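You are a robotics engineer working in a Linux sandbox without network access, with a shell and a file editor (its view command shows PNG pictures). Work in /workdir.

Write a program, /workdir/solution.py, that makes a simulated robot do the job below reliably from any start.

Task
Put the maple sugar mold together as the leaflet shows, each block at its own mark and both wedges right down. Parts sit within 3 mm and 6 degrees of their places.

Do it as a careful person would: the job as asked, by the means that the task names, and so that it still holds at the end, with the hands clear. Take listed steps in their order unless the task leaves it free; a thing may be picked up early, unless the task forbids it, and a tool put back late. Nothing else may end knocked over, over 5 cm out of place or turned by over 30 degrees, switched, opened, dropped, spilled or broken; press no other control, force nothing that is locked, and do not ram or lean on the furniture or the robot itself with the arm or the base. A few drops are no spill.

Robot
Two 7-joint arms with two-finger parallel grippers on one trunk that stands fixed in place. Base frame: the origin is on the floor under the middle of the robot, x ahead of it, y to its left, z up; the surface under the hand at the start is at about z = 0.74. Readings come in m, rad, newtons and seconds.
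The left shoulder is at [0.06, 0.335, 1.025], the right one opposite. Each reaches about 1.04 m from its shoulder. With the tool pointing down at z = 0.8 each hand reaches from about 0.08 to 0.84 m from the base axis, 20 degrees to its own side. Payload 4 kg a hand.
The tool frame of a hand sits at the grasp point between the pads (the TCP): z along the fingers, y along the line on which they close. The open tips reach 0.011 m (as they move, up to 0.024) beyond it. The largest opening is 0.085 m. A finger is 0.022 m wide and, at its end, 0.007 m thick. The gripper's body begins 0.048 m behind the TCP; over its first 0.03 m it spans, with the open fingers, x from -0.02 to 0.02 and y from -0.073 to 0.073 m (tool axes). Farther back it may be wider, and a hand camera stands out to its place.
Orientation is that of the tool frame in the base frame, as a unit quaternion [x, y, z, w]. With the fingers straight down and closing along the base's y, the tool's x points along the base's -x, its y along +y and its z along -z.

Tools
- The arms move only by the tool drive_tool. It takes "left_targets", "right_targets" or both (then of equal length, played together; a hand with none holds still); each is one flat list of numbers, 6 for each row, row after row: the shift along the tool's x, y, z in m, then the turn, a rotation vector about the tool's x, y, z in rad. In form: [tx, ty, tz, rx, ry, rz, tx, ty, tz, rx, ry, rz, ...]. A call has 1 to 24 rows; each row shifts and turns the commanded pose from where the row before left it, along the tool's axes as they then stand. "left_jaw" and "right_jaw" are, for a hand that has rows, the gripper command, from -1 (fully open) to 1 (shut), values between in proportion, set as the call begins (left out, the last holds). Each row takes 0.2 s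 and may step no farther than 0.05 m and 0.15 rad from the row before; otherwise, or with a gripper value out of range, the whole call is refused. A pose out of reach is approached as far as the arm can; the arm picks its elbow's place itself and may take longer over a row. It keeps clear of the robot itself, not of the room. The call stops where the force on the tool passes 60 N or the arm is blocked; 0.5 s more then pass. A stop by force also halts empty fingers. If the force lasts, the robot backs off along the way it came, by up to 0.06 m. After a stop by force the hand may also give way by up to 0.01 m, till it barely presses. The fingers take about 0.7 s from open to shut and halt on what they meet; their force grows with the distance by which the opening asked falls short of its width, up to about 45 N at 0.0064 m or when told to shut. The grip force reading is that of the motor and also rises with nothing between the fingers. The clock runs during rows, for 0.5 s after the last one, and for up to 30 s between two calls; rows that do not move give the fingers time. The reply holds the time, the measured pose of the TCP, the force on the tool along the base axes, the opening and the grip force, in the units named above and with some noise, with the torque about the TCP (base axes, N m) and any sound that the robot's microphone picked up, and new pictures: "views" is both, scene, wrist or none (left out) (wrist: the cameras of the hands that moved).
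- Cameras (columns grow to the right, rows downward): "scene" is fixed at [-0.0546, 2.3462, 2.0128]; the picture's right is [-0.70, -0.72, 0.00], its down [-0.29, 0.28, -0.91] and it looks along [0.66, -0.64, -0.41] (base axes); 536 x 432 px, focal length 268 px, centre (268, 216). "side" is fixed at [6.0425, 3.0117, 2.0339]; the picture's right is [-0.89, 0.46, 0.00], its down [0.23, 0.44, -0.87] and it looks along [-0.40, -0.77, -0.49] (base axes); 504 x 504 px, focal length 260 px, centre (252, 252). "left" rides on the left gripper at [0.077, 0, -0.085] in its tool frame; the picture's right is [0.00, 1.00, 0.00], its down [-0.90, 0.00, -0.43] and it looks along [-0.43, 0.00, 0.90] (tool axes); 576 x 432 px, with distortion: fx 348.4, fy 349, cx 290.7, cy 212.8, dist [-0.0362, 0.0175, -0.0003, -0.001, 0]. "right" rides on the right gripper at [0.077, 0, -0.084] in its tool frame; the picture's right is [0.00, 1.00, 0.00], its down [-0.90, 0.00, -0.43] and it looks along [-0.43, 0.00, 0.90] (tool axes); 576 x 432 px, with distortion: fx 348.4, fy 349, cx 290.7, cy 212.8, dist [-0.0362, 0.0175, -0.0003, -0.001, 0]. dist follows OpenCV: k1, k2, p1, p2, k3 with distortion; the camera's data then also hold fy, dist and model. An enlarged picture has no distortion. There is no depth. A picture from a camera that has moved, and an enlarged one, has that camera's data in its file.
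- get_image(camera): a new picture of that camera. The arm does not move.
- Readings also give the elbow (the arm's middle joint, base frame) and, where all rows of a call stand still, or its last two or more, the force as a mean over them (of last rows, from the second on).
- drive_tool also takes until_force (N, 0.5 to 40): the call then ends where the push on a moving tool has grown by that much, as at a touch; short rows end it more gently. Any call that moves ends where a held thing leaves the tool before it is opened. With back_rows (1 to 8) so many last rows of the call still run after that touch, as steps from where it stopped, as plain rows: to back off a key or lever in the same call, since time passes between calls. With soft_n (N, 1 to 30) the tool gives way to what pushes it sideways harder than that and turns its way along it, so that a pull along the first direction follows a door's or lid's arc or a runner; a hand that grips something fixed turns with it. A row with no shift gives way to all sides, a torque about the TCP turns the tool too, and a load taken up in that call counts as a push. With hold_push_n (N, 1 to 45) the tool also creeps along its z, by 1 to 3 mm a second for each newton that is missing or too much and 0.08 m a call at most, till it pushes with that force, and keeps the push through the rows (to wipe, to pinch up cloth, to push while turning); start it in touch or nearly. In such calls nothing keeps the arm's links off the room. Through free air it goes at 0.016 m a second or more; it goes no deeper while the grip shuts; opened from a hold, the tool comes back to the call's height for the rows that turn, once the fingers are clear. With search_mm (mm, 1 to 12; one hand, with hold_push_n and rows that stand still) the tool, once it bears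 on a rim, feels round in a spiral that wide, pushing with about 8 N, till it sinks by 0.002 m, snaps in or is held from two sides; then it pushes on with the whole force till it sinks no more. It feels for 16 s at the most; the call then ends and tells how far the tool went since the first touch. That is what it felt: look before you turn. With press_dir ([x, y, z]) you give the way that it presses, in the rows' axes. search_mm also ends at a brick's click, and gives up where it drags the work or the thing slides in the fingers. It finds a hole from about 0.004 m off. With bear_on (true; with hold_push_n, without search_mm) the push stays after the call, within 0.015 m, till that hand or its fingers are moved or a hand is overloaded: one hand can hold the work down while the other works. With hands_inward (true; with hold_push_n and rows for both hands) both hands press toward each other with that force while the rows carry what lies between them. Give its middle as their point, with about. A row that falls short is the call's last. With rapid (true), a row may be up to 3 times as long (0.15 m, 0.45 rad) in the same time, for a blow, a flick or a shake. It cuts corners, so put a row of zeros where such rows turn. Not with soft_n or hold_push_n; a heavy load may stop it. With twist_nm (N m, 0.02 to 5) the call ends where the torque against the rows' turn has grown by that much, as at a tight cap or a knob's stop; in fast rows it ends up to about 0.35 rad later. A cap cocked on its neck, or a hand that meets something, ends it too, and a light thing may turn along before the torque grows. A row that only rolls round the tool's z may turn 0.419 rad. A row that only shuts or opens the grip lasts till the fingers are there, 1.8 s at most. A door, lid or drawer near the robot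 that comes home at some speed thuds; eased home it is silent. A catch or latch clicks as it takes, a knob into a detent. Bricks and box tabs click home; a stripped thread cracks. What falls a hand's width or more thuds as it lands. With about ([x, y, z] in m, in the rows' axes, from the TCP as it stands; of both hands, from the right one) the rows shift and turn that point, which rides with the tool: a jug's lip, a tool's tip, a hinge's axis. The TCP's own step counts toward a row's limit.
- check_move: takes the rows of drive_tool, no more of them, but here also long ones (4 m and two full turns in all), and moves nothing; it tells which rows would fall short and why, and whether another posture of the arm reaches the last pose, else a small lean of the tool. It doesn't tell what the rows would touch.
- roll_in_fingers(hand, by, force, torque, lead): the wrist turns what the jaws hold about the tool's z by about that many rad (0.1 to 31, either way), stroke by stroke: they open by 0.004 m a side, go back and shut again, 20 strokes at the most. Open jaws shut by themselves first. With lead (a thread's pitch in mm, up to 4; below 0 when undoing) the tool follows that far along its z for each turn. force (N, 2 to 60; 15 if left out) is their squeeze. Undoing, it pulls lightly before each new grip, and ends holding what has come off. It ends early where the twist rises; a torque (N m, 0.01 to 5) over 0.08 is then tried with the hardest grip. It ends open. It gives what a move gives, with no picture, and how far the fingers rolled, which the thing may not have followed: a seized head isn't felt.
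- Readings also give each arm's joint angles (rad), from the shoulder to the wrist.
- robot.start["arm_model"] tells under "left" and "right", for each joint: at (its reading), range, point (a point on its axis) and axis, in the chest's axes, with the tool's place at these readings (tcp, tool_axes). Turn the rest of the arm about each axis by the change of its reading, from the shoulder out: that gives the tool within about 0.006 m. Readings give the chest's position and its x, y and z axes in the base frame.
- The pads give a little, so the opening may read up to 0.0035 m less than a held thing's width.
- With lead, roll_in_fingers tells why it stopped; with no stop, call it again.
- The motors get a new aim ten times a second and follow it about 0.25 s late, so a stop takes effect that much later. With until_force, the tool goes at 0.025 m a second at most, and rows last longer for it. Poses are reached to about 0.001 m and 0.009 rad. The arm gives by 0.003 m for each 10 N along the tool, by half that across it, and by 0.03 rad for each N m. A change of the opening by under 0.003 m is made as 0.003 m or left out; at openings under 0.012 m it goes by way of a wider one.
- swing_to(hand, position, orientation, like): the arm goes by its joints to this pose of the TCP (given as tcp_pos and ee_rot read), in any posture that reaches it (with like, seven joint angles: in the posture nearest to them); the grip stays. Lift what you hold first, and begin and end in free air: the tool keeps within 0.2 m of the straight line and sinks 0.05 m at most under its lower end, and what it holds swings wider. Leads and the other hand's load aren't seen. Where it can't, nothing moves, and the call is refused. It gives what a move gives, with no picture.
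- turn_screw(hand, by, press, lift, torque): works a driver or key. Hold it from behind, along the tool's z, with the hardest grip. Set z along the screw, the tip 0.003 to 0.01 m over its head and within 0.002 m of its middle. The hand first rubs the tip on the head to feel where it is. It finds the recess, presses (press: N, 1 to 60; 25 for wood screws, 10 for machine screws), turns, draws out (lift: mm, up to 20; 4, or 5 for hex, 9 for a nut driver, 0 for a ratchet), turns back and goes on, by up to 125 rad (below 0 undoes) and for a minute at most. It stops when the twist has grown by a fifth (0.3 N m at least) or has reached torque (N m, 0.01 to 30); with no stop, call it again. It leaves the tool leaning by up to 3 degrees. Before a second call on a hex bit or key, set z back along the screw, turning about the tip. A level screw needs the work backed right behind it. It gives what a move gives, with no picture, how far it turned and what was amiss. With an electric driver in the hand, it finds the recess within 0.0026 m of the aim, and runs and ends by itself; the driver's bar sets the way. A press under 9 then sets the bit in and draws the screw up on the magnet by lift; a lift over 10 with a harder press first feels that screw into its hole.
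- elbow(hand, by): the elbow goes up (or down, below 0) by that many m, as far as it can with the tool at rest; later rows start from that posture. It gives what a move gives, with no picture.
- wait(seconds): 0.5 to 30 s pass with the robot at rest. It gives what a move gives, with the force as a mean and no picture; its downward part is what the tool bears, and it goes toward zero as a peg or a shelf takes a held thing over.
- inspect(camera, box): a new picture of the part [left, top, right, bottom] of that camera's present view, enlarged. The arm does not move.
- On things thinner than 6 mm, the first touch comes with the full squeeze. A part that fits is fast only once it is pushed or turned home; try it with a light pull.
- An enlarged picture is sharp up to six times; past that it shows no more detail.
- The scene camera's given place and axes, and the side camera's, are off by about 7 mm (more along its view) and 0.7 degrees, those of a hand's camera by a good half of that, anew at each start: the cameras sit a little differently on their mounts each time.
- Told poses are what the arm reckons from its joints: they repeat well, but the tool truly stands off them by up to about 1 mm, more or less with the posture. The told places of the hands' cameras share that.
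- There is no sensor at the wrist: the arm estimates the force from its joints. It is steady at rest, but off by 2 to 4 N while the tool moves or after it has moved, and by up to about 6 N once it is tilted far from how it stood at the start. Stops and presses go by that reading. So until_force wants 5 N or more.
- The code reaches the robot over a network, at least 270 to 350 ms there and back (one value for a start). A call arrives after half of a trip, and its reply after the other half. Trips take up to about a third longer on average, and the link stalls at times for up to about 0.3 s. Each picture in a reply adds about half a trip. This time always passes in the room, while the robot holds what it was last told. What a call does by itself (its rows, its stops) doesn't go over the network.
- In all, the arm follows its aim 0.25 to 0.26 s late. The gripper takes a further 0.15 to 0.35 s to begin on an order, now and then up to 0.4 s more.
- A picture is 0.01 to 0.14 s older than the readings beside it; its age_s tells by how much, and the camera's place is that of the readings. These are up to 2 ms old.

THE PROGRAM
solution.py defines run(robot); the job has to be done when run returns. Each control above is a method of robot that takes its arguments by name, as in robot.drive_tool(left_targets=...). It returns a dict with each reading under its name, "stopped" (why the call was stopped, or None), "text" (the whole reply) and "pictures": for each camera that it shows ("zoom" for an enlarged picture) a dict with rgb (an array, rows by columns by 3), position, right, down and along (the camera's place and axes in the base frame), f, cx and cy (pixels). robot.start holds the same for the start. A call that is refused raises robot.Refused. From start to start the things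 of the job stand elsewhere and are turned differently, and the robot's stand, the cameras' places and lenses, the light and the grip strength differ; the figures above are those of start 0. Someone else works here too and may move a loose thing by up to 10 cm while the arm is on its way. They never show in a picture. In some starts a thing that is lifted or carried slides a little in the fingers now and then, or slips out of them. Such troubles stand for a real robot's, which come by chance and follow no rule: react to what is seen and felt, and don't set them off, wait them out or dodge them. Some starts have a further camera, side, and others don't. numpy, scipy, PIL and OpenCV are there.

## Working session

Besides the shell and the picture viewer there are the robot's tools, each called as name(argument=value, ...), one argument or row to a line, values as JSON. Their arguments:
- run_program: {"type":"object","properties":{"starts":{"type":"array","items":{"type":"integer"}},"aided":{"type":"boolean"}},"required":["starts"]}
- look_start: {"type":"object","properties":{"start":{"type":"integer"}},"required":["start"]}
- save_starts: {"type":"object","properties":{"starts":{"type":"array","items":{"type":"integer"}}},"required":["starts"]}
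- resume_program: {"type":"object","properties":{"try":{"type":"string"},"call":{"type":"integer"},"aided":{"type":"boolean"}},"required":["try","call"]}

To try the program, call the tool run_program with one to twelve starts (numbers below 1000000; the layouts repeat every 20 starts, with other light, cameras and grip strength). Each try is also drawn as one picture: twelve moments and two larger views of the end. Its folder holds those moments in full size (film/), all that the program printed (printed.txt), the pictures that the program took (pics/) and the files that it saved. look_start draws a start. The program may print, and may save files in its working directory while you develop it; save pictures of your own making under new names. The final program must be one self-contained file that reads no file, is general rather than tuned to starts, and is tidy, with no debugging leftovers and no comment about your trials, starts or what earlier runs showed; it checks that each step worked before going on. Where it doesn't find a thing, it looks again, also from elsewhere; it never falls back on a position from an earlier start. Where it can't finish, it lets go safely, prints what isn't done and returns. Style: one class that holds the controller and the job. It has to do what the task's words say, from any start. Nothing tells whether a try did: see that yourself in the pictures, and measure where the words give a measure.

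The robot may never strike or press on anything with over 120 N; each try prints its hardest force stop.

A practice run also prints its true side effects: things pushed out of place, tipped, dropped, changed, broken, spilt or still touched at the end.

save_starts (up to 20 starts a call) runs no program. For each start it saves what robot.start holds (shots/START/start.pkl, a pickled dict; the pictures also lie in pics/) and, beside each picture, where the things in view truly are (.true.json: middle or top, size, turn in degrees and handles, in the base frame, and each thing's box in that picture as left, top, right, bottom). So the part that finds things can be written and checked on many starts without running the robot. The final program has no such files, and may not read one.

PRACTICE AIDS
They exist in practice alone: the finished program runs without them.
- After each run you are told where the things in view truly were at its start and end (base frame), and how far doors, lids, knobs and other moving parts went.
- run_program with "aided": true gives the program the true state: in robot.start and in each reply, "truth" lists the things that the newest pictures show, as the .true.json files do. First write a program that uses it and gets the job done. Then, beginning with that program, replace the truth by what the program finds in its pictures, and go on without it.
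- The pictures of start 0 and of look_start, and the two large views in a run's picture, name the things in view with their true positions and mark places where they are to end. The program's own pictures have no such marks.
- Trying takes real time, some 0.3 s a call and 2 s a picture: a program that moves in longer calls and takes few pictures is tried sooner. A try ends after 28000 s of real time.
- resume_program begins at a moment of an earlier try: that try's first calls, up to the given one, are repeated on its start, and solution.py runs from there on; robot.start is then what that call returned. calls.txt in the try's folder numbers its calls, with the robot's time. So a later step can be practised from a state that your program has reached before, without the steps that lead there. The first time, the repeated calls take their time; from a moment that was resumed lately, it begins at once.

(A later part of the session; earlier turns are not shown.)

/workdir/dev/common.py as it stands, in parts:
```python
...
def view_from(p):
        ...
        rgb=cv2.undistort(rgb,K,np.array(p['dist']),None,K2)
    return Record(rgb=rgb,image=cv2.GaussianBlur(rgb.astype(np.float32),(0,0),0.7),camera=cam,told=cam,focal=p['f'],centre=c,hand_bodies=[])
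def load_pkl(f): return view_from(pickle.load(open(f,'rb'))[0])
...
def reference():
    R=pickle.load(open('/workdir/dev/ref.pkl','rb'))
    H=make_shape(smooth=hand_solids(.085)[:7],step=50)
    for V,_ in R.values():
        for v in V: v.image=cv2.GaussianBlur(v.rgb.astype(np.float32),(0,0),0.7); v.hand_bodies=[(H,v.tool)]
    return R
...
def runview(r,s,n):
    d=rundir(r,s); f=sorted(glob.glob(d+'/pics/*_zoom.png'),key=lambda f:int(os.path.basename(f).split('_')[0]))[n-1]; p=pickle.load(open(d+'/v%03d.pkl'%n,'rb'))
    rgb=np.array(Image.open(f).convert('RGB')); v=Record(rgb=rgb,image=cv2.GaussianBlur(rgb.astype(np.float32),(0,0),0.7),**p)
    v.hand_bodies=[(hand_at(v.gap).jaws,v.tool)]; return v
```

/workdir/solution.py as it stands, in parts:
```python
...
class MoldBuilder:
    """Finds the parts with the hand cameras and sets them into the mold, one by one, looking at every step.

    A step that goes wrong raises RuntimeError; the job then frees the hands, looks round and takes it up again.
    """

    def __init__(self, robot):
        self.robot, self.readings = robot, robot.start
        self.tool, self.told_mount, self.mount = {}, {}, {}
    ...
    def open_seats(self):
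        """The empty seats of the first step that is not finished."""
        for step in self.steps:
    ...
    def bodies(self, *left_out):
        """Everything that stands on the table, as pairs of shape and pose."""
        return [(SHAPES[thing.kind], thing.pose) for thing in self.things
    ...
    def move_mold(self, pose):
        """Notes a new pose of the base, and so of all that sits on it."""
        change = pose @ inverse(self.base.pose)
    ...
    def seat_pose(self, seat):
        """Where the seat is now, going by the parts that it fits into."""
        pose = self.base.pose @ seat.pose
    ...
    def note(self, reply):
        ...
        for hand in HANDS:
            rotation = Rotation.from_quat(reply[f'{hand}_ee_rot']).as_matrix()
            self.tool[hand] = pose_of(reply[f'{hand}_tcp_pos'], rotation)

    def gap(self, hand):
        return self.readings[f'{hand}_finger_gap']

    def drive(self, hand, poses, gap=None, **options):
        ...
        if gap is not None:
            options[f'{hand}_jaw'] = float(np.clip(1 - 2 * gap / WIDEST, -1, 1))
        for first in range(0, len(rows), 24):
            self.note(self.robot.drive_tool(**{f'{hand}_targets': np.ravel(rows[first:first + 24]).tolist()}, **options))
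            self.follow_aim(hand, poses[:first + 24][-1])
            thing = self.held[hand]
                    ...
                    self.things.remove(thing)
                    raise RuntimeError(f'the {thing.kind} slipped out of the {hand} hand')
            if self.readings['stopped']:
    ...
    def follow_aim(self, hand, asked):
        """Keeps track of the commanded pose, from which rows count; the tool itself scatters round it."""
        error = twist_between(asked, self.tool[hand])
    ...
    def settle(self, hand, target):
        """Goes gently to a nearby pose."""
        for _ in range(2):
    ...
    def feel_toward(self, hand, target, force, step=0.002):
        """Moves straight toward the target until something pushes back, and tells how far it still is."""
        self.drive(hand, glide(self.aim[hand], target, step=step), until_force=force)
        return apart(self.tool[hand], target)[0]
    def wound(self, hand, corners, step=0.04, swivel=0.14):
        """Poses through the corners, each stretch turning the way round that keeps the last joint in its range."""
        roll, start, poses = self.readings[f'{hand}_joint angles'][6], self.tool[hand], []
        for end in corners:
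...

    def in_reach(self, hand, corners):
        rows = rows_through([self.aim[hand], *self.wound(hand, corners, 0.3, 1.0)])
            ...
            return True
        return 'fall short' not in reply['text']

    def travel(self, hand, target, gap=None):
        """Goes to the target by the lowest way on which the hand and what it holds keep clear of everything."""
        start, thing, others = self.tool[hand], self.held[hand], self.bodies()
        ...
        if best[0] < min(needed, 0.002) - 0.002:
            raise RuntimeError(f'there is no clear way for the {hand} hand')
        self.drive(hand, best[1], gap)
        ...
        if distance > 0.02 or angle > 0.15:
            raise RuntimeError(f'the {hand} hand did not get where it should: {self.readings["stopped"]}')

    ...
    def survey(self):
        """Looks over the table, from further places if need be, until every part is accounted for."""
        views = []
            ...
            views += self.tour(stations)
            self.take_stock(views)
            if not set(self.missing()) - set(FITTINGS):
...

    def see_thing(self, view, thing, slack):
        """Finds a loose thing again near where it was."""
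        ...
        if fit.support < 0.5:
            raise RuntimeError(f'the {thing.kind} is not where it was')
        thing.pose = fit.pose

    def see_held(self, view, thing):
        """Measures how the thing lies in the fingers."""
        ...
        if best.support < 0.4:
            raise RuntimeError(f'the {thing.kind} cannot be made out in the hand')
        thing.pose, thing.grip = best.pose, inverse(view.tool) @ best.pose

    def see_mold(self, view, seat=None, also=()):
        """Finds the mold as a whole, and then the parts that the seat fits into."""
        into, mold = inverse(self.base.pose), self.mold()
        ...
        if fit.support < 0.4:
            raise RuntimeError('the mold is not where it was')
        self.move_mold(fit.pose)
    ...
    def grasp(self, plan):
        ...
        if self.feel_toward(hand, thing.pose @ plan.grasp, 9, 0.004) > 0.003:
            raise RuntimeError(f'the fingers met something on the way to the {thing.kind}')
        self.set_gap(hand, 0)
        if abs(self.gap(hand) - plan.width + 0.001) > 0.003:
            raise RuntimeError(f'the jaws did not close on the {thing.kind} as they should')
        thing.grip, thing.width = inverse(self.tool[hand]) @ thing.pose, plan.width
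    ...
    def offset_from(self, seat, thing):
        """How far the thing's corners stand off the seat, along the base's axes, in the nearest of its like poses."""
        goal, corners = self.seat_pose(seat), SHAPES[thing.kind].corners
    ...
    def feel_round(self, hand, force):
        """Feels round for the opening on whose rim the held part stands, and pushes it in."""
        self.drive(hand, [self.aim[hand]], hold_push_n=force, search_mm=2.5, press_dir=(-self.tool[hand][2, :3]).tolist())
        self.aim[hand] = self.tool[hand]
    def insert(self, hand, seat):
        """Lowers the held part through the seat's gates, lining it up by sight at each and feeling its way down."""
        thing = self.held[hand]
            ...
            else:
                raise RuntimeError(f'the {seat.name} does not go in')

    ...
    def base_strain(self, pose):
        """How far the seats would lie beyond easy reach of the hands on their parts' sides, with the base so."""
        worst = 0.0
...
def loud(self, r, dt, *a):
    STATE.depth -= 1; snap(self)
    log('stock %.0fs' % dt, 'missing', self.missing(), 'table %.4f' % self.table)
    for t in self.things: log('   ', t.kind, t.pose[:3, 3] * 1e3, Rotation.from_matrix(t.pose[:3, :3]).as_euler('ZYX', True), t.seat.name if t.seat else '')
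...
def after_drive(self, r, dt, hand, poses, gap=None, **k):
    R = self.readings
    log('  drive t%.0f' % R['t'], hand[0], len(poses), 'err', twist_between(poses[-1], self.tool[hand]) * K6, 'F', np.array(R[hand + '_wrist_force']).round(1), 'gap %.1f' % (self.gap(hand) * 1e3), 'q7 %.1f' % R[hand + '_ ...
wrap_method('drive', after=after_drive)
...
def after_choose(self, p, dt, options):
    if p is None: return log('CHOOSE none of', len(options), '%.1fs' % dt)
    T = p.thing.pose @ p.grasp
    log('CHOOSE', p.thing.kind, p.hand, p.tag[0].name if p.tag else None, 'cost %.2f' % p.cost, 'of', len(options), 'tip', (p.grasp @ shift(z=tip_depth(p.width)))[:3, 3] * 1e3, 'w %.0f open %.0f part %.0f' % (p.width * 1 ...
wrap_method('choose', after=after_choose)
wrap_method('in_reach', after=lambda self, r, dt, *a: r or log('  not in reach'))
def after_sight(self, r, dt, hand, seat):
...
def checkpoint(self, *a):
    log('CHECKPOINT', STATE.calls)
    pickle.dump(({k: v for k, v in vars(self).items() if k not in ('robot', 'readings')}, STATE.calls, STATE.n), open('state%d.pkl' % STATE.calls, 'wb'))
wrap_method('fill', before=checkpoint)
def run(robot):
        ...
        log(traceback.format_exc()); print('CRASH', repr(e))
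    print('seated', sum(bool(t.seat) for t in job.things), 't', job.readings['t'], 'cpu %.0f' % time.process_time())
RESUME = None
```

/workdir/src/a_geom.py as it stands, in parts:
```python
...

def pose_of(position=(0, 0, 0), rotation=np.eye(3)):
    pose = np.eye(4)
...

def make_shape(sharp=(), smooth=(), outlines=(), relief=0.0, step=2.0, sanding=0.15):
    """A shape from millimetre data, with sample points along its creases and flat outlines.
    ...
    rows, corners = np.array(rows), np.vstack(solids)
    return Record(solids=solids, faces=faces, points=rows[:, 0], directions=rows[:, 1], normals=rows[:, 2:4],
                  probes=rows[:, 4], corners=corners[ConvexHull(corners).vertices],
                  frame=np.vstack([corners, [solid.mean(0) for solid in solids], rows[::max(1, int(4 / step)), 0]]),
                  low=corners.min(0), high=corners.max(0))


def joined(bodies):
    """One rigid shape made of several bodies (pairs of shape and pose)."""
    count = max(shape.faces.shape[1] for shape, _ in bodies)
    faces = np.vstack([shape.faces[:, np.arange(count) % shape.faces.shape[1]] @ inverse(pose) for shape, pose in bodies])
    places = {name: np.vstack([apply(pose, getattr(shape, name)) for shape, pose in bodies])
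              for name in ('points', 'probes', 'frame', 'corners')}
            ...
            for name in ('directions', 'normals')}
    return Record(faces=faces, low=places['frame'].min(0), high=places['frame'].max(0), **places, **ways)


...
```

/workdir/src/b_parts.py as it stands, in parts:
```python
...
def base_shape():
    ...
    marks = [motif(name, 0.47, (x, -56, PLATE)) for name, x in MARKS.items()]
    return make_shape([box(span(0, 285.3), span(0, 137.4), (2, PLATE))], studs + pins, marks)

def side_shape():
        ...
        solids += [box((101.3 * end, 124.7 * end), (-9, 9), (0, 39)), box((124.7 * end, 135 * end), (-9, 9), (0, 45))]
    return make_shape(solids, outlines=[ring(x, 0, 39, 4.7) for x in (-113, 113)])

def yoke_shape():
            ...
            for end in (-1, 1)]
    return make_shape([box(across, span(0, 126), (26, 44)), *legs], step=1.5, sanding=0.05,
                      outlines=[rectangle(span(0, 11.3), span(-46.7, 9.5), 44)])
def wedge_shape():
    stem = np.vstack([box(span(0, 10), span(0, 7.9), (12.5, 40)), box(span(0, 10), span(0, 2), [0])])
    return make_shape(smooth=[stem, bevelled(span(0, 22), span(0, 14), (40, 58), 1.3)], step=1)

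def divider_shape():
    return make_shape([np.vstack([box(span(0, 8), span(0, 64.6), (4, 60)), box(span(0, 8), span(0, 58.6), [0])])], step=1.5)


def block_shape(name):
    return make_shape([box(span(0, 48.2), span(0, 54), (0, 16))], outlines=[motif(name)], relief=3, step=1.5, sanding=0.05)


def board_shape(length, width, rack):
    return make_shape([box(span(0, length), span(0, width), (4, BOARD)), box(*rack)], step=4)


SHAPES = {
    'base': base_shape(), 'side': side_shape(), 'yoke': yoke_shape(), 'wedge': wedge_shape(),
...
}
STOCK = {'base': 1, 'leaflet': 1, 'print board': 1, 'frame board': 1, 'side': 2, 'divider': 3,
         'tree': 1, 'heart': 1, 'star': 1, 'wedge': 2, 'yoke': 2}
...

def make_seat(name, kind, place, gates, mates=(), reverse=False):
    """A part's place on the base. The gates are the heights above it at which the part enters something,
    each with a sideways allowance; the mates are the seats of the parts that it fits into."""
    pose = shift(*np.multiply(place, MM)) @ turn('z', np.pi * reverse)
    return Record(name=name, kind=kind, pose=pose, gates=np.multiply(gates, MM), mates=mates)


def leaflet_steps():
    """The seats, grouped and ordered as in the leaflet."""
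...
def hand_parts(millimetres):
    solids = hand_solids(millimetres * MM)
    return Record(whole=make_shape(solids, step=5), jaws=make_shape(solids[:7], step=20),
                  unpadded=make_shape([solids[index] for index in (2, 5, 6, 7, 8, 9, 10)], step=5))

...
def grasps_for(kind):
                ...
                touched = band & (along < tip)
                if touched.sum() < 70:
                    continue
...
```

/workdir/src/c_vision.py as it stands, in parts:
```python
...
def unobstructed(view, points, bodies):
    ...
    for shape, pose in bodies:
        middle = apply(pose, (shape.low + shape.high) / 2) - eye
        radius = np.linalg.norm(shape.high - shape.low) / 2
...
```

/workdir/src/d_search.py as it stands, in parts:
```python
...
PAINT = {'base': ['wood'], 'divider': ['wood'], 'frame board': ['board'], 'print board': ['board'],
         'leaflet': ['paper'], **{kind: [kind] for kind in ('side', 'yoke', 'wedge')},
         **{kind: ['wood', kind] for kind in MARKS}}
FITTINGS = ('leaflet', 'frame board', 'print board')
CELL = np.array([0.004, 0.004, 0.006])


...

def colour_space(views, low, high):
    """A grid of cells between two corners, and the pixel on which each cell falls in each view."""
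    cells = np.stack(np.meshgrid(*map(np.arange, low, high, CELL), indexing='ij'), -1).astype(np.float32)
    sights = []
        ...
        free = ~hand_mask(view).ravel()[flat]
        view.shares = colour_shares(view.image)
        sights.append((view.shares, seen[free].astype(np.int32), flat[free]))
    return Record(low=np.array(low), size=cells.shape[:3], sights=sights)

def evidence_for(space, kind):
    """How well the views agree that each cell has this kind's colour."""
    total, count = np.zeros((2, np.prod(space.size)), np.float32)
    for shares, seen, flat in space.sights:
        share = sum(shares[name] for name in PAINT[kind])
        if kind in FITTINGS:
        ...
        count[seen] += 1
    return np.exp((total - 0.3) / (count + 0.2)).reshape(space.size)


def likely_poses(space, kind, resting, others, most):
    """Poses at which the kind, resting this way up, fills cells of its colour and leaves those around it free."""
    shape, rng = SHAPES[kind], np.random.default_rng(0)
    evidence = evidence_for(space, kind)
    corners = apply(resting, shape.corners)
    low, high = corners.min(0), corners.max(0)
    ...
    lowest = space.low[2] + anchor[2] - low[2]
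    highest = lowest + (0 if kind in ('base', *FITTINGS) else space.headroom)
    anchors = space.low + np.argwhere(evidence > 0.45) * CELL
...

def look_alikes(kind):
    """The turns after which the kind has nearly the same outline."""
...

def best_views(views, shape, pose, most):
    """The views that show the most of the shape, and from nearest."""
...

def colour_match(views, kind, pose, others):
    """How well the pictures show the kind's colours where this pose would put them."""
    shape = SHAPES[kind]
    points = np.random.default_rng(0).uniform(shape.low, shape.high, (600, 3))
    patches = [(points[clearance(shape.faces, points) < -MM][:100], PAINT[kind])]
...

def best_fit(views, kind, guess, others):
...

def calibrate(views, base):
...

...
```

View /workdir/pics/t.jpg

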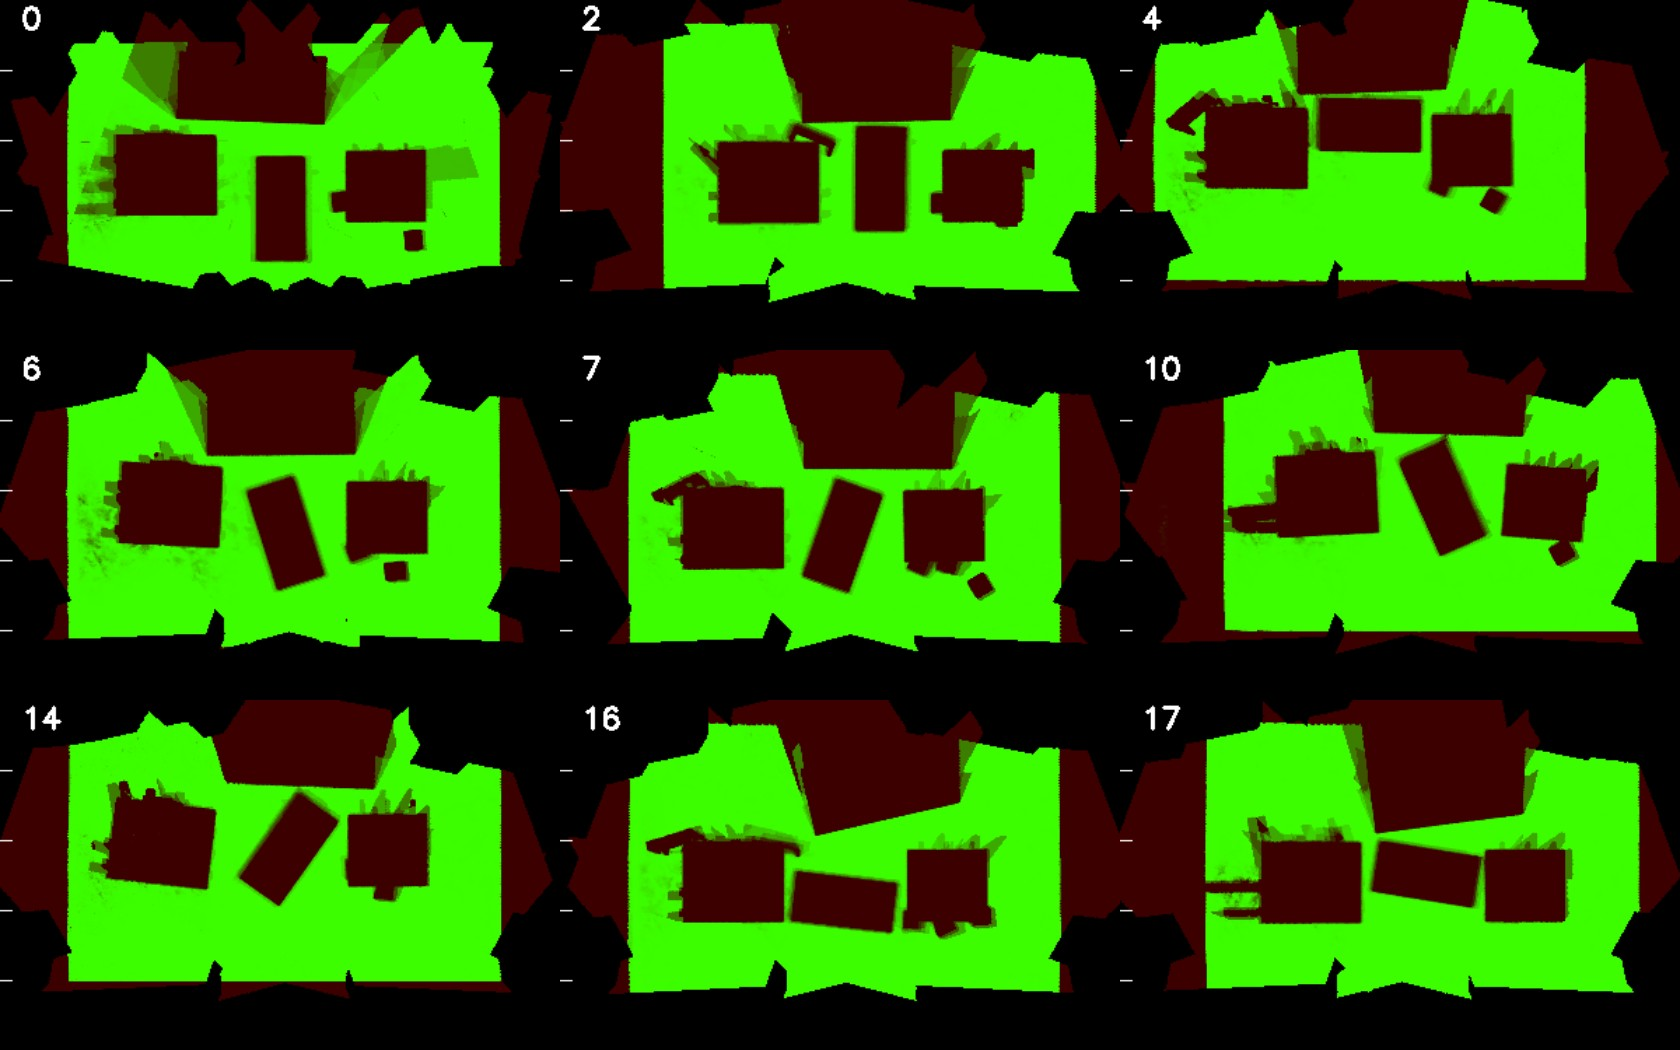

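```bash
cd /workdir && cp -r src src_v1 && cat > dev/t.py <<'E'
exec(open('/workdir/dev/ed.py').read())
edit('src/a_geom.py',"""def make_shape(sharp=(), smooth=(), outlines=(), relief=0.0, step=2.0, sanding=0.15):""",
"""def make_shape(kind, sharp=(), smooth=(), outlines=(), relief=0.0, step=2.0, sanding=0.15):""",
"""    return Record(solids=solids, faces=faces, points=rows[:, 0], directions=rows[:, 1], normals=rows[:, 2:4],
                  probes=rows[:, 4], corners=corners[ConvexHull(corners).vertices],
                  frame=np.vstack([corners, [solid.mean(0) for solid in solids], rows[::max(1, int(4 / step)), 0]]),
                  low=corners.min(0), high=corners.max(0))
""","""    frame = np.vstack([corners, [solid.mean(0) for solid in solids], rows[::max(1, int(4 / step)), 0]])
    return Record(kind=kind, solids=solids, faces=faces, points=rows[:, 0], directions=rows[:, 1], normals=rows[:, 2:4],
                  probes=rows[:, 4], corners=corners[ConvexHull(corners).vertices], frame=frame,
                  low=corners.min(0), high=corners.max(0), middle=(corners.min(0) + corners.max(0)) / 2)
""","def joined(bodies):","def joined(kind, bodies):",
"""    faces = np.vstack([shape.faces[:, np.arange(count) % shape.faces.shape[1]] @ inverse(pose) for shape, pose in bodies])
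""","""    faces = np.vstack([shape.faces.take(range(count), 1, mode='wrap') @ inverse(pose) for shape, pose in bodies])
""","""    return Record(faces=faces, low=places['frame'].min(0), high=places['frame'].max(0), **places, **ways)
""","""    low, high = places['frame'].min(0), places['frame'].max(0)
    return Record(kind=kind, faces=faces, low=low, high=high, middle=(low + high) / 2, **places, **ways)
""")
edit('src/b_parts.py',"return make_shape([box(span(0, 285.3)","return make_shape('base', [box(span(0, 285.3)",
"make_shape(solids, outlines=[ring","make_shape('side', solids, outlines=[ring",
"make_shape([box(across, span(0, 126)","make_shape('yoke', [box(across, span(0, 126)",
"make_shape(smooth=[stem","make_shape('wedge', smooth=[stem",
"""    return make_shape([np.vstack([box(span(0, 8), span(0, 64.6), (4, 60)), box(span(0, 8), span(0, 58.6), [0])])], step=1.5)
""","""    slab = np.vstack([box(span(0, 8), span(0, 64.6), (4, 60)), box(span(0, 8), span(0, 58.6), [0])])
    return make_shape('divider', [slab], step=1.5)
""",
"""    return make_shape([box(span(0, 48.2), span(0, 54), (0, 16))], outlines=[motif(name)], relief=3, step=1.5, sanding=0.05)
""","""    slab = box(span(0, 48.2), span(0, 54), (0, 16))
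    return make_shape(name, [slab], outlines=[motif(name)], relief=3, step=1.5, sanding=0.05)
""","""def board_shape(length, width, rack):
    return make_shape([box(span(0, length), span(0, width), (4, BOARD)), box(*rack)], step=4)
""","""def board_shape(name, length, width, rack):
    return make_shape(name, [box(span(0, length), span(0, width), (4, BOARD)), box(*rack)], step=4)


def leaflet_shape():
    easel = np.vstack([box(span(0, 420), span(0, 193), [0]), box(span(0, 420), span(0, 2), [265])])
    return make_shape('leaflet', [easel], step=6)
""","""    return Record(whole=make_shape(solids, step=5), jaws=make_shape(solids[:7], step=20),
                  unpadded=make_shape([solids""","""    return Record(whole=make_shape('hand', solids, step=5), jaws=make_shape('hand', solids[:7], step=20),
                  unpadded=make_shape('hand', [solids""",
"""STOCK = {""","""FITTINGS = ('leaflet', 'frame board', 'print board')
FLAT = ('base', 'mold', *FITTINGS)      # these always stand level on the table
STOCK = {""",
"""

def make_seat(name, kind, place, gates, mates=(), reverse=False):
    \"\"\"A part's place on the base. The gates are the heights above it at which the part enters something,
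    each with a sideways allowance; the mates are the seats of the parts that it fits into.\"\"\"
    pose = shift(*np.multiply(place, MM)) @ turn('z', np.pi * reverse)
    return Record(name=name, kind=kind, pose=pose, gates=np.multiply(gates, MM), mates=mates)
""","""
# The faces on which a part can rest, upright first.
RESTINGS = [turn(axis, angle * DEG) for axis, angle in zip('yyyxxy', (0, 90, -90, 90, -90, 180))]

# The push in newtons with which a kind goes in, and how far in metres it may seem to stand proud once it is home.
FITS = {'side': (9, 0.003), 'divider': (12, 0.006), 'yoke': (10, 0.0025), 'wedge': (25, 0.0015),
        **dict.fromkeys(MARKS, (20, 0.002))}


def make_seat(name, kind, place, gates, mates=(), reverse=False):
    \"\"\"A part's place on the base. The gates are the heights above it at which the part enters something,
    each with a sideways allowance; the mates are the seats of the parts that it fits into.\"\"\"
    pose = shift(*np.multiply(place, MM)) @ turn('z', np.pi * reverse)
    return Record(name=name, kind=kind, pose=pose, gates=np.multiply(gates, MM), mates=mates)
""","if touched.sum() < 70:","if touched.sum() < 45:")
s=open('src/b_parts.py').read(); a=s.index('SHAPES = {'); b=s.index('FITTINGS = (')
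s=s[:a]+"""SHAPES = {shape.kind: shape for shape in (
    base_shape(), side_shape(), yoke_shape(), wedge_shape(), divider_shape(), leaflet_shape(), *map(block_shape, MARKS),
    board_shape('frame board', 285, 225, (span(0, 120), span(85, 30), (BOARD, 41))),
    board_shape('print board', 225, 200, (span(0, 150), span(45, 80), (BOARD, 25))),
)}
"""+s[b:]
open('src/b_parts.py','w').write(s)
edit('src/c_vision.py',"apply(pose, (shape.low + shape.high) / 2) - eye","apply(pose, shape.middle) - eye")
edit('src/d_search.py',"""FITTINGS = ('leaflet', 'frame board', 'print board')
""","","""         **{kind: ['wood', kind] for kind in MARKS}}""","""         **{kind: ['wood', kind] for kind in MARKS}, 'mold': ['wood', 'side', 'yoke', *MARKS]}""",
"""def colour_space(views, low, high):
    \"\"\"A grid of cells between two corners, and the pixel on which each cell falls in each view.\"\"\"
""","""def colour_space(views, low, high, headroom=0.0):
    \"\"\"A grid of cells between two corners, and the pixel on which each cell falls in each view.

    Loose things are sought with their lowest points up to the headroom above the grid's floor.
    \"\"\"
""","""        view.shares = colour_shares(view.image)
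""","""        view.shares = view.shares or colour_shares(view.image)
""","size=cells.shape[:3], sights=sights)","size=cells.shape[:3], sights=sights, headroom=headroom, evidence={})",
"""def likely_poses(space, kind, resting, others, most):
    \"\"\"Poses at which the kind, resting this way up, fills cells of its colour and leaves those around it free.\"\"\"
    shape, rng = SHAPES[kind], np.random.default_rng(0)
    evidence = evidence_for(space, kind)
""","""def table_outline(views, height):
    \"\"\"A convex polygon round the largest patch of the table's colour.\"\"\"
    space = colour_space(views, (0.1, -0.9, height), (1.1, 0.9, height + MM))
    _, labels, stats, _ = cv2.connectedComponentsWithStats(np.uint8(evidence_for(space, 'table')[..., 0] > 0.6))
    cells = np.argwhere(np.isin(labels, 1 + np.flatnonzero(stats[1:, cv2.CC_STAT_AREA] > 1500)))
    return ConvexHull(space.low[:2] + cells * CELL[:2]).equations


def likely_poses(space, shape, resting, others, most):
    \"\"\"Poses at which the shape, resting this way up, fills cells of its colour and leaves those around it free.\"\"\"
    evidence, rng = evidence_for(space, shape.kind), np.random.default_rng(0)
""","(0 if kind in ('base', *FITTINGS) else space.headroom)","(0 if shape.kind in FLAT else space.headroom)",
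"""    total, count = np.zeros((2, np.prod(space.size)), np.float32)
    for shares, seen, flat in space.sights:
""","""    if kind in space.evidence:
        return space.evidence[kind]
    total, count = np.zeros((2, np.prod(space.size)), np.float32)
    for shares, seen, flat in space.sights:
""","""    return np.exp((total - 0.3) / (count + 0.2)).reshape(space.size)
""","""    space.evidence = {kind: np.exp((total - 0.3) / (count + 0.2)).reshape(space.size)}
    return space.evidence[kind]
""","'leaflet': ['paper'], **{kind: [kind] for kind in ('side', 'yoke', 'wedge')}","'leaflet': ['paper'], **{kind: [kind] for kind in ('side', 'yoke', 'wedge', 'table')}",
"""def colour_match(views, kind, pose, others):
    \"\"\"How well the pictures show the kind's colours where this pose would put them.\"\"\"
    shape = SHAPES[kind]
""","""def colour_match(views, shape, pose, others):
    \"\"\"How well the pictures show the shape's colours where this pose would put them.\"\"\"
    kind = shape.kind
""",
"""values[12:] / [1, 1, 1, 0.001, 0.001, 1]]""","""values[12:] / [1, 1, 0.001, 0.001, 0.001, 1]]""",
"""def calibrate(views, base):
    \"\"\"The twist for each hand's camera mount, and the base's pose, with which all views of the base agree best.\"\"\"
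""","""def calibrate(views, base, height):
    \"\"\"The twist for each hand's camera mount, and the base's pose, with which all views of the base agree best.\"\"\"
""","    level = levelled(base)\n","    level = raised(levelled(base), height - base[2, 3])\n")
function('src/d_search.py','look_alikes','''
def look_alikes(shape, pose):
    """The turns after which the shape, as it lies, has nearly the same outline."""
    turns = [('z', 2)] * (shape.kind not in ('wedge', 'divider', 'leaflet'))
    if shape.kind in (*MARKS, 'print board'):
        turns += [('z', 1), ('z', 3)]
    if pose[2, 2] < 0.7:
        turns += [('x', 2), ('y', 2)] + [('x', 1), ('x', 3)] * (shape.kind == 'divider')
    return [shift(*shape.middle) @ turn(axis, quarters * np.pi / 2) @ shift(*-shape.middle) for axis, quarters in turns]
''')
function('src/d_search.py','best_views','''
def share_in_view(view, shape, pose):
    points = apply(pose, shape.points[::len(shape.points) // 30])
    return (in_frame(view, project(view, points)) & unobstructed(view, points, view.hand_bodies)).mean()


def best_views(views, shape, pose, most):
    """The views that show the most of the shape, and from nearest."""
    worth = [share_in_view(view, shape, pose) / np.linalg.norm(view.camera[:3, 3] - pose[:3, 3]) for view in views]
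    return [views[index] for index in np.argsort(worth)[::-1][:most]]
''')
function('src/d_search.py','best_fit','''
def best_fit(views, shape, guess, others):
    """The best of the fits from a rough guess: level, tilted or turned round. Its merit also counts the colours."""
    radius = np.linalg.norm(shape.high - shape.low) / 2
    views = best_views(views, shape, guess, 4)

    def attempt(start, slack, tilt, yaw):
        fit = fit_pose(views, shape, start, [slack, slack, 0.004, tilt, tilt, yaw], others)
        match = colour_match(views, shape, fit.pose, others)
        fit.merit = fit.support * min(match + 0.1, 1) ** 0.3 * min(fit.count / 150, 1) ** 0.5 - 0.1 * tilt
        return fit

    tilts = (0.005,) if shape.kind in FLAT else (0.01, min(0.006 / radius, 0.2))
    fits = [attempt(guess, 0.004 + 0.03 * radius, tilt, 0.02 + 0.007 / radius) for tilt in tilts]
    best = max(fits, key=lambda fit: fit.merit)
    if best.support > 0.4:
        fits += [attempt(best.pose @ twin, 0.002, 0.02, 0.03) for twin in (np.eye(4), *look_alikes(shape, best.pose))]
    return max(fits, key=lambda fit: fit.merit)
''')
function('src/d_search.py','find','''
def find(views, space, shape, wanted, others):
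    """Poses of up to so many things of this shape: upright, else lying on a face, else leaning on something."""
    flat, found = shape.kind in FLAT, []
    solid = [(other, pose) for other, pose in others if 'board' not in other.kind or shape.kind in FITTINGS]
    leaning = [turn(axis, angle * DEG) @ resting for resting in RESTINGS for axis in 'xy' for angle in (-24, 24)]
    rounds = [(RESTINGS[:1], 6 + 3 * wanted), (RESTINGS[1:], 4), (leaning, 2)]
    for restings, most in rounds[:1] if flat else rounds:
        known = others + [(shape, fit.pose) for fit in found if fit.merit > 0.75]
        guesses = [pose for resting in restings for pose in likely_poses(space, shape, resting, known, most)]
        fits, found = found + [best_fit(views, shape, guess, known) for guess in guesses], []
        for fit in sorted(fits, key=lambda fit: -fit.merit):
            if fit.merit > (0.5 if flat else 0.6) and len(found) < wanted:
                if room_around(shape, fit.pose, solid + [(shape, other.pose) for other in found]) > -0.0025:
                    found.append(fit)
        if len(found) == wanted and found[-1].merit > 0.75:
            break
    return [fit.pose for fit in found]
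''')
E
python dev/t.py
cat > src/e_job.py <<'E'


# ---------------------------------------------------------------- the job

TABLE = 0.74                    # about the table's height; it is measured at the base
HOVER = 0.07                    # from this far behind a grasp the hand looks at the part
PARKED = {hand: shift(0.38, 0.42 * way, 1.02) @ turn('z', 1.2 * way) @ DOWN for hand, way in HANDS.items()}
OTHER = {'left': 'right', 'right': 'left'}

# Survey views for the left hand, mirrored for the right: aim x and y, distance, and heading and lean in degrees.
TOURS = [
    [(0.60, 0.34, 0.43, 12, 22), (0.60, 0.0, 0.40, -12, 34), (0.59, 0.0, 0.38, 35, 12), (0.58, 0.0, 0.36, 85, 25),
     (0.60, 0.33, 0.42, 70, 30)],
    [(0.44, 0.32, 0.40, 20, 5), (0.72, 0.46, 0.36, 15, 25), (0.70, 0.06, 0.36, -20, 28), (0.44, 0.0, 0.36, -50, 25),
     (0.42, 0.0, 0.34, 120, 12), (0.52, 0.44, 0.40, 110, 20)],
]


class MoldBuilder:
    """Finds the parts with the hand cameras and sets them into the mold, one by one, looking at every step.

    A step that goes wrong raises RuntimeError; the job then backs off, looks round and takes it up again.
    """

    def __init__(self, robot):
        self.robot, self.tool = robot, {}
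        self.note(robot.start)
        pictures = robot.start['pictures']
        self.told_mount = {hand: inverse(self.tool[hand]) @ self.camera_pose(pictures[hand]) for hand in HANDS}
        self.mount, self.picture_size = dict(self.told_mount), pictures['left']['rgb'].shape[:2]
        self.aim, self.held, self.active = dict(self.tool), dict.fromkeys(HANDS), 'right'
        self.things, self.steps = [], leaflet_steps()
        self.table, self.outline = TABLE, None
        self.mold_lost, self.base_moves, self.trouble_spot, self.setbacks = True, 0, None, 0
        self.rng = np.random.default_rng(0)

    # ------------------------------------------------------------ what is known

    @property
    def base(self):
        return next((thing for thing in self.things if thing.kind == 'base'), None)

    def add(self, kind, pose):
        self.things.append(Record(kind=kind, shape=SHAPES[kind], pose=pose, seat=None))

    def forget(self, thing):
        self.things = [other for other in self.things if other is not thing]

    def at_seat(self, name):
        return next((thing for thing in self.things if thing.seat and thing.seat.name == name), None)

    def open_seats(self):
        """The empty seats of the first step that is not finished."""
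        empty = ([seat for seat in step if not self.at_seat(seat.name)] for step in self.steps)
        return next(filter(None, empty), [])

    def mold(self):
        return [thing for thing in self.things if thing.seat or thing.kind == 'base']

    def mold_shape(self):
        into = inverse(self.base.pose)
        return joined('mold', [(thing.shape, into @ thing.pose) for thing in self.mold()])

    def loose(self):
        """The things that are neither part of the mold nor in a hand."""
        taken = (*self.mold(), *self.held.values())
        return [thing for thing in self.things if not any(thing is other for other in taken)]

    def bodies(self, *left_out):
        """Everything that stands on the table, as pairs of shape and pose."""
        return [(thing.shape, thing.pose) for thing in self.mold() + self.loose()
                if not any(thing is other for other in left_out)]

    def carried(self, hand):
        thing = self.held[hand]
        return [(thing.shape, thing.pose)] if thing else []

    def hand_body(self, hand):
        return [(hand_at(self.gap(hand)).whole, self.tool[hand])]

    def missing(self):
        counts = {kind: count - sum(thing.kind == kind for thing in self.things) for kind, count in STOCK.items()}
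        return {kind: count for kind, count in counts.items() if count}

    def move_mold(self, pose):
        """Notes a new pose of the base, and so of all that sits on it."""
        change = pose @ inverse(self.base.pose)
        for thing in self.mold():
            thing.pose = change @ thing.pose

    def seat_pose(self, seat):
        """Where the seat is now, going by the parts that it fits into."""
        pose = self.base.pose @ seat.pose
        mates = filter(None, map(self.at_seat, seat.mates))
        twists = [twist_between(pose, mate.pose @ inverse(mate.seat.pose) @ seat.pose) for mate in mates]
        return nudged(pose, np.mean(twists, 0)) if twists else pose

    def offset_from(self, seat, thing):
        """How far the thing's corners stand off the seat, along the base's axes, in the nearest of its like poses."""
        places = apply(self.seat_pose(seat), thing.shape.corners)
        offsets = [(apply(thing.pose @ same, thing.shape.corners) - places) @ self.base.pose[:3, :3]
                   for same in SYMMETRIES[thing.kind]]
        return min(offsets, key=lambda offset: np.abs(offset).sum())

    def sits_in(self, seat, thing):
        offset = self.offset_from(seat, thing)
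        proud = FITS[seat.kind][1]
        return offset[:, 2].mean() < proud + 0.0005 and np.abs(offset).max() < proud + 0.003

    def room_for_hand(self, pose, gap, others):
        hand = hand_at(gap).whole
        return min(room_around(hand, pose, others), apply(pose, hand.corners)[:, 2].min() - self.table)

    def room_to_edge(self, shape, pose):
        """How far the shape keeps from the table's edge."""
        return -(apply(pose, shape.corners)[:, :2] @ self.outline[:, :2].T + self.outline[:, 2]).max()

    # ------------------------------------------------------------ moving

    def note(self, reply):
        self.readings = reply
        for hand in HANDS:
            rotation = Rotation.from_quat(reply[f'{hand}_ee_rot']).as_matrix()
            self.tool[hand] = pose_of(reply[f'{hand}_tcp_pos'], rotation)

    def gap(self, hand):
        return self.readings[f'{hand}_finger_gap']

    def check_holds(self):
        """Moves the held things along with the hands, and makes sure that they are still there."""
        for hand, thing in self.held.items():
            if thing:
                thing.pose = self.tool[hand] @ thing.grip
                if self.gap(hand) < thing.width - 0.0045:
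                    self.held[hand], self.active = None, hand
                    self.forget(thing)
                    raise RuntimeError(f'the {thing.kind} slipped out of the {hand} hand')

    def drive(self, hand, poses, gap=None, **options):
        """Drives through the poses until something stops it."""
        self.active, rows = hand, rows_through([self.aim[hand], *poses])
        if gap is not None:
            options[f'{hand}_jaw'] = float(np.clip(1 - 2 * gap / WIDEST, -1, 1))
        for first in range(0, len(rows), 24):
            options[f'{hand}_targets'] = np.ravel(rows[first:first + 24]).tolist()
            self.note(self.robot.drive_tool(**options))
            self.follow_aim(hand, poses[:first + 24][-1])
            self.check_holds()
            if self.readings['stopped']:
                return

    def follow_aim(self, hand, asked):
        """Keeps track of the commanded pose, from which rows count; the tool itself scatters round it."""
        error = twist_between(asked, self.tool[hand])
        lost = self.readings['stopped'] or np.linalg.norm(error[:3]) > 0.004
        self.aim[hand] = nudged(asked, error * (1 if lost else 0.2))

    def set_gap(self, hand, gap):
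        self.drive(hand, [self.aim[hand]], gap)

    def settle(self, hand, target):
        """Goes gently to a nearby pose."""
        for _ in range(2):
            self.drive(hand, glide(self.aim[hand], target, step=0.012, swivel=0.05))
            if apart(self.tool[hand], target)[0] < 0.0015:
                return

    def feel_toward(self, hand, target, force, step=0.002):
        """Moves straight toward the target until something pushes back, and tells how far it still is."""
        self.drive(hand, glide(self.aim[hand], target, step=step), until_force=force)
        return apart(self.tool[hand], target)[0]

    def feel_round(self, hand):
        """Feels round for the opening on whose rim the held part stands, and pushes it in."""
        down = -self.tool[hand][2, :3]
        self.drive(hand, [self.aim[hand]], hold_push_n=10, search_mm=2.5, press_dir=down.tolist())
        self.aim[hand] = self.tool[hand]

    def wound(self, hand, corners, step=0.04, swivel=0.14):
        """Poses through the corners, each stretch turning the way round that keeps the last joint in its range."""
        roll, start, poses = self.readings[f'{hand}_joint angles'][6], self.tool[hand], []
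        for end in corners:
            swing = wrapped(bearing(hand, end) - bearing(hand, start))
            spins = wrapped(heading(end) - heading(start)) + 2 * np.pi * np.array([0, -1, 1])
            rolls = roll - HANDS[hand] * (spins - swing)
            best = np.argmin(0.15 * np.abs(spins) + 3 * np.maximum(np.abs(rolls) - 2.9, 0))
            poses += glide(start, end, spins[best], step, swivel)
            roll, start = rolls[best], end
        return poses

    def in_reach(self, hand, corners):
        rows = rows_through([self.aim[hand], *self.wound(hand, corners, 0.3, 1.0)])
        try:
            reply = self.robot.check_move(**{f'{hand}_targets': np.ravel(rows[:24]).tolist()})
        except self.robot.Refused:
            return True
        return 'fall short' not in reply['text']

    def travel(self, hand, target, gap=None):
        """Goes to the target by the lowest way on which the hand and what it holds keep clear of everything."""
        start, thing = self.tool[hand], self.held[hand]
        others = self.bodies() + self.hand_body(OTHER[hand]) + self.carried(OTHER[hand])
        opening = max(self.gap(hand), gap or 0)

        def room(pose):
            least = self.room_for_hand(pose, opening, others)
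            if thing:
                lowest = apply(pose @ thing.grip, thing.shape.corners)[:, 2].min() - self.table
                least = min(least, lowest, room_around(thing.shape, pose @ thing.grip, others))
            return least

        def aloft(pose, height, inward):
            pose = raised(pose, max(height - pose[2, 3], 0))
            wrist = wrist_from(hand, pose)
            spare = np.hypot(*wrist[:2]) - np.sqrt(max((ARM_LENGTH - 0.008) ** 2 - wrist[2] ** 2, 0.1))
            return raised(pose, -max(spare, inward), unit(wrist * [1, 1, 0])) if height > 0 else pose

        needed, best = min(0.015, 0.9 * room(start), 0.9 * room(target)), (-np.inf, None)
        for inward, height in itertools.product((0, 0.06, 0.15), (0, *(self.table + np.arange(0.07, 0.32, 0.02)))):
            poses = self.wound(hand, [aloft(start, height, inward), aloft(target, height, inward), target])
            least = min(map(room, poses))
            if least > best[0]:
                best = least, poses
            if least >= needed:
                break
        if best[0] < min(needed, 0.002) - 0.002:
            raise RuntimeError(f'there is no clear way for the {hand} hand')
        self.drive(hand, best[1], gap)
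        distance, angle = apart(self.tool[hand], target)
        if distance > 0.02 or angle > 0.15:
            raise RuntimeError(f'the {hand} hand did not get where it should: {self.readings["stopped"]}')

    def back_off(self, hand, distance):
        """Draws an empty hand back along its fingers, and lifts a full one straight up."""
        tool = self.tool[hand]
        target = raised(tool, distance) if self.held[hand] else tool @ shift(z=-distance)
        self.drive(hand, glide(self.aim[hand], target, step=0.012))

    def park(self, hand):
        if apart(self.tool[hand], PARKED[hand])[0] > 0.03:
            self.travel(hand, PARKED[hand])

    # ------------------------------------------------------------ looking over the table

    @staticmethod
    def camera_pose(picture):
        axes = np.array([picture['right'], picture['down'], picture['along']]).T
        return pose_of(picture['position'], Rotation.from_matrix(axes).as_matrix())

    def picture(self, hand):
        """A picture from the hand at rest. The camera's told axes give the tool's turn more finely than the readings."""
        self.note(self.robot.wait(seconds=0.5))
        picture = self.robot.inspect(camera=hand, box=[0, 0, *self.picture_size[::-1]])['pictures']['zoom']
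        tool = self.tool[hand]
        tool[:3, :3] = self.camera_pose(picture)[:3, :3] @ self.told_mount[hand][:3, :3].T
        self.check_holds()
        return Record(image=cv2.GaussianBlur(picture['rgb'].astype(np.float32), (0, 0), 0.7), shares=None,
                      hand=hand, tool=tool, hand_bodies=[(hand_at(self.gap(hand)).jaws, tool)],
                      camera=tool @ self.mount[hand], focal=picture['f'],
                      centre=np.array([picture['cx'], picture['cy']]) - 0.5)

    def viewpoint(self, hand, point, distance, yaw, lean):
        """The tool pose from which the hand's camera looks at the point."""
        camera = shift(*point) @ turn('z', yaw) @ turn('y', -lean) @ DOWN @ turn('z', np.pi / 2) @ shift(z=-distance)
        return camera @ inverse(self.mount[hand])

    def look_from(self, hand, pose):
        self.park(OTHER[hand])
        self.travel(hand, pose, None if self.held[hand] else WIDEST)
        view = self.picture(hand)
        view.hand_bodies += self.carried(hand)
        return view

    def survey(self, views=()):
        """Looks over the table, from further places if need be, until every part is accounted for."""
        views = list(views)
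        for stations in TOURS:
            for (hand, way), (x, y, distance, yaw, lean) in itertools.product(reversed(HANDS.items()), stations):
                aim = np.array([x, y * way, self.table]) + self.rng.normal(size=3) * (0.015, 0.015, 0) * bool(self.setbacks)
                views.append(self.look_from(hand, self.viewpoint(hand, aim, distance, yaw * way * DEG, lean * DEG)))
            self.take_stock(views, (0.2, -0.72), (1.05, 0.72), 0.02 + 0.04 * bool(self.setbacks))
            if not self.mold_lost and not set(self.missing()) - set(FITTINGS):
                return

    def look_round(self, spot):
        """Looks closely at a spot on the table from several sides, and takes stock there."""
        point = np.array([*spot[:2], self.table + 0.02])
        hand = min(HANDS, key=lambda hand: np.linalg.norm(point - SHOULDER[hand]) + 0.25 * bool(self.held[hand]))
        ahead, others, views = np.arctan2(*(point - SHOULDER[hand])[1::-1]), self.bodies(), []
        for swing in np.array([-55, 0, 55]) * DEG * HANDS[hand]:
            poses = [self.viewpoint(hand, point, distance, ahead + share * swing, lean * DEG)
                     for share in (1, 0.6, 0.3) for lean in ((28, 38) if swing else (8, 18, 28, 40))
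                     for distance in (0.32, 0.27)]
            for pose in poses:
                if np.isfinite(strain(hand, pose)) and self.room_for_hand(pose, WIDEST, others) > 0.025:
                    views.append(self.look_from(hand, pose))
                    break
        if views:
            self.take_stock(views, point[:2] - 0.22, point[:2] + 0.22, 0.07)
        return views

    def take_stock(self, views, low, high, headroom):
        """Checks the known things against the views, and searches them for the rest between two corners."""
        def search_space():
            return colour_space(views, (*low, self.table + 0.002), (*high, self.table + 0.07 + headroom), headroom)

        def in_view(shape, pose):
            return sum(share_in_view(view, shape, pose) for view in views) > 1.5

        space = search_space()
        if not self.base:
            for pose in find(views, space, SHAPES['base'], 1, []):
                self.set_up(views, pose)
                space = search_space()
        elif self.mold_lost or in_view(self.base.shape, self.base.pose):
            self.find_mold(views, space)
        if self.mold_lost:
            return
        for thing in self.loose():
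            if in_view(thing.shape, thing.pose):
                fit = best_fit(views, thing.shape, thing.pose, self.bodies(thing))
                if fit.merit > 0.6:
                    thing.pose = fit.pose
                elif thing.kind not in FITTINGS:
                    self.forget(thing)
        for kind, count in self.missing().items():
            for pose in find(views, space, SHAPES[kind], count, self.bodies()):
                self.add(kind, pose)
        for thing in self.loose():
            for seat in self.open_seats():
                if seat.kind == thing.kind and self.sits_in(seat, thing):
                    self.mark_seated(thing, seat)

    def set_up(self, views, base):
        """Learns the cameras' true mounts from the views of the base, and the table's height and outline."""
        twists, base = calibrate(views, base, TABLE)
        self.mount = {hand: nudged(self.mount[hand], twists[hand]) for hand in HANDS}
        for view in views:
            view.camera = view.tool @ self.mount[view.hand]
        self.add('base', base)
        self.table, self.outline, self.mold_lost = base[2, 3], table_outline(views, base[2, 3]), False

    def find_mold(self, views, space):
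        shape, others = self.mold_shape(), self.bodies(*self.mold())
        fit = best_fit(views, shape, levelled(self.base.pose), others)
        poses = [fit.pose] if fit.merit > 0.5 else find(views, space, shape, 1, others)
        self.mold_lost = not poses
        for pose in poses:
            self.move_mold(pose)

    def mark_seated(self, thing, seat):
        goal = self.seat_pose(seat)
        thing.pose = min((thing.pose @ same for same in SYMMETRIES[thing.kind]), key=lambda pose: apart(pose, goal)[1])
        thing.seat = seat

    # ------------------------------------------------------------ close looks

    def see_thing(self, view, thing, slack, others):
        """Finds a thing again near where it was, and tells the turn by which it had been mistaken."""
        shape, depth = thing.shape, slack / 2 + 0.0005
        fits = [fit_pose([view], shape, thing.pose, [wide, wide, depth, 5 * depth, 5 * depth, 12 * wide], others)
                for wide in sorted({0.002, slack})]
        best, mistake = max(fits, key=lambda fit: fit.support), np.eye(4)
        for twin in look_alikes(shape, thing.pose) if slack > 0.003 else ():
            fit = fit_pose([view], shape, best.pose @ inverse(mistake) @ twin, [0.002] * 3 + [0.02] * 3, others)
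            if fit.support > best.support + 0.03 and fit.count > 0.7 * best.count:
                best, mistake = fit, twin
        if best.support < 0.5:
            raise RuntimeError(f'the {thing.kind} is not where it was')
        thing.pose = best.pose
        return mistake

    def see_held(self, view, thing):
        """Measures how the thing lies in the fingers, searching ever farther if it has slid."""
        others, pads = self.bodies(), shift(z=tip_depth(thing.width) - 0.007)
        best = kept = fit_pose([view], thing.shape, view.tool @ thing.grip, [0.0015] * 3 + [0.02] * 3, others)
        for good, slides in ((0.8, itertools.product((0,), (0, 0.005), (0, -7, 7, -15, 15))),
                             (0.6, itertools.product((0, -0.008, 0.008), (0, 0.007, 0.014), range(-45, 46, 10)))):
            if best.support < good:
                guesses = (view.tool @ shift(x, 0, z) @ pads @ turn('y', angle * DEG) @ inverse(pads) @ thing.grip
                           for x, z, angle in slides)
                fits = [fit_pose([view], thing.shape, guess, [0.003] * 3 + [0.04] * 3, others) for guess in guesses]
                fits = [fit for fit in fits if fit.count > 0.5 * kept.count]
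                best = max([best, *fits], key=lambda fit: fit.support + 0.04 * (fit is best))
        if best.support < 0.4:
            raise RuntimeError(f'the {thing.kind} cannot be made out in the hand')
        thing.pose, thing.grip = best.pose, inverse(view.tool) @ best.pose

    def see_mold(self, view, seat=None):
        """Finds the mold as a whole, and then the parts that the seat fits into."""
        mold, whole, guess = self.mold(), self.mold_shape(), levelled(self.base.pose)
        others = self.bodies(*mold) + self.carried(view.hand)
        fit = fit_pose([view], whole, guess, [0.002] * 3 + [0.003, 0.003, 0.012], others)
        if fit.support < 0.7:
            wider = fit_pose([view], whole, guess, [0.006, 0.006, 0.002, 0.003, 0.003, 0.04], others)
            fit = max(fit, wider, key=lambda each: each.support)
        if fit.support < 0.45:
            raise RuntimeError('the mold is not where it was')
        self.move_mold(fit.pose)
        for mate in filter(None, map(self.at_seat, seat.mates if seat else ())):
            rest = self.bodies(mate) + self.carried(view.hand)
            spread = [0.0006, 0.0006, 0.0002, 0.002, 0.002, 0.003]
            mate.pose = fit_pose([view], mate.shape, mate.pose, spread, rest, search=False).pose

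    # ------------------------------------------------------------ planning
    # A station is a pose of a part at which a hand takes it or leaves it. A plan is a grasp that suits some stations.

    def pick_station(self, thing):
        return Record(pose=thing.pose, lift=0.6 * HOVER, plays=(0.011, 0.007, 0.004), margin=None, cost=0)

    def seat_stations(self, thing):
        return [Record(pose=self.seat_pose(seat) @ same, lift=seat.gates[0, 0] + 0.02, plays=(0.005, 0.003),
                       margin=None, cost=0, seat=seat, same=same)
                for seat in self.open_seats() if seat.kind == thing.kind for same in SYMMETRIES[thing.kind]]

    def table_stations(self, thing):
        """Random places on the table, the nearer and the more upright the better."""
        stations = []
        for resting, _ in itertools.product(RESTINGS, range(250)):
            x, y, yaw = self.rng.uniform((0.32, -0.5, -np.pi), (0.72, 0.5, np.pi))
            corners = apply(resting, thing.shape.corners)
            pose = shift(x, y, self.table - corners[:, 2].min()) @ turn('z', yaw) @ resting
            cost = 3 * apart(pose, thing.pose)[0] + 2 * (1 - resting[2, 2]) + 20 * np.ptp(corners[:, 2])
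            if self.room_to_edge(thing.shape, pose) > 0.05:
                stations.append(Record(pose=pose, lift=0.03, plays=(0.006, 0.003), margin=0.02, cost=cost))
        return stations

    def options(self, thing, *stations):
        """Plans for the thing that are within the arms' range at these stations. A held thing keeps its grasp."""
        hands = [hand for hand in HANDS if self.held[hand] is thing]
        if hands:
            grasps = Record(poses=inverse(thing.grip)[None], widths=[thing.width], costs=np.zeros(1))
            return self.plans_with(thing, grasps, hands, stations)
        return self.plans_with(thing, grasps_for(thing.kind), HANDS, stations)

    def plans_with(self, thing, grasps, hands, stations):
        plans = []
        for hand in hands:
            cost = grasps.costs + self.rng.random(len(grasps.costs)) * min(self.setbacks, 3) * 0.4
            for station in stations:
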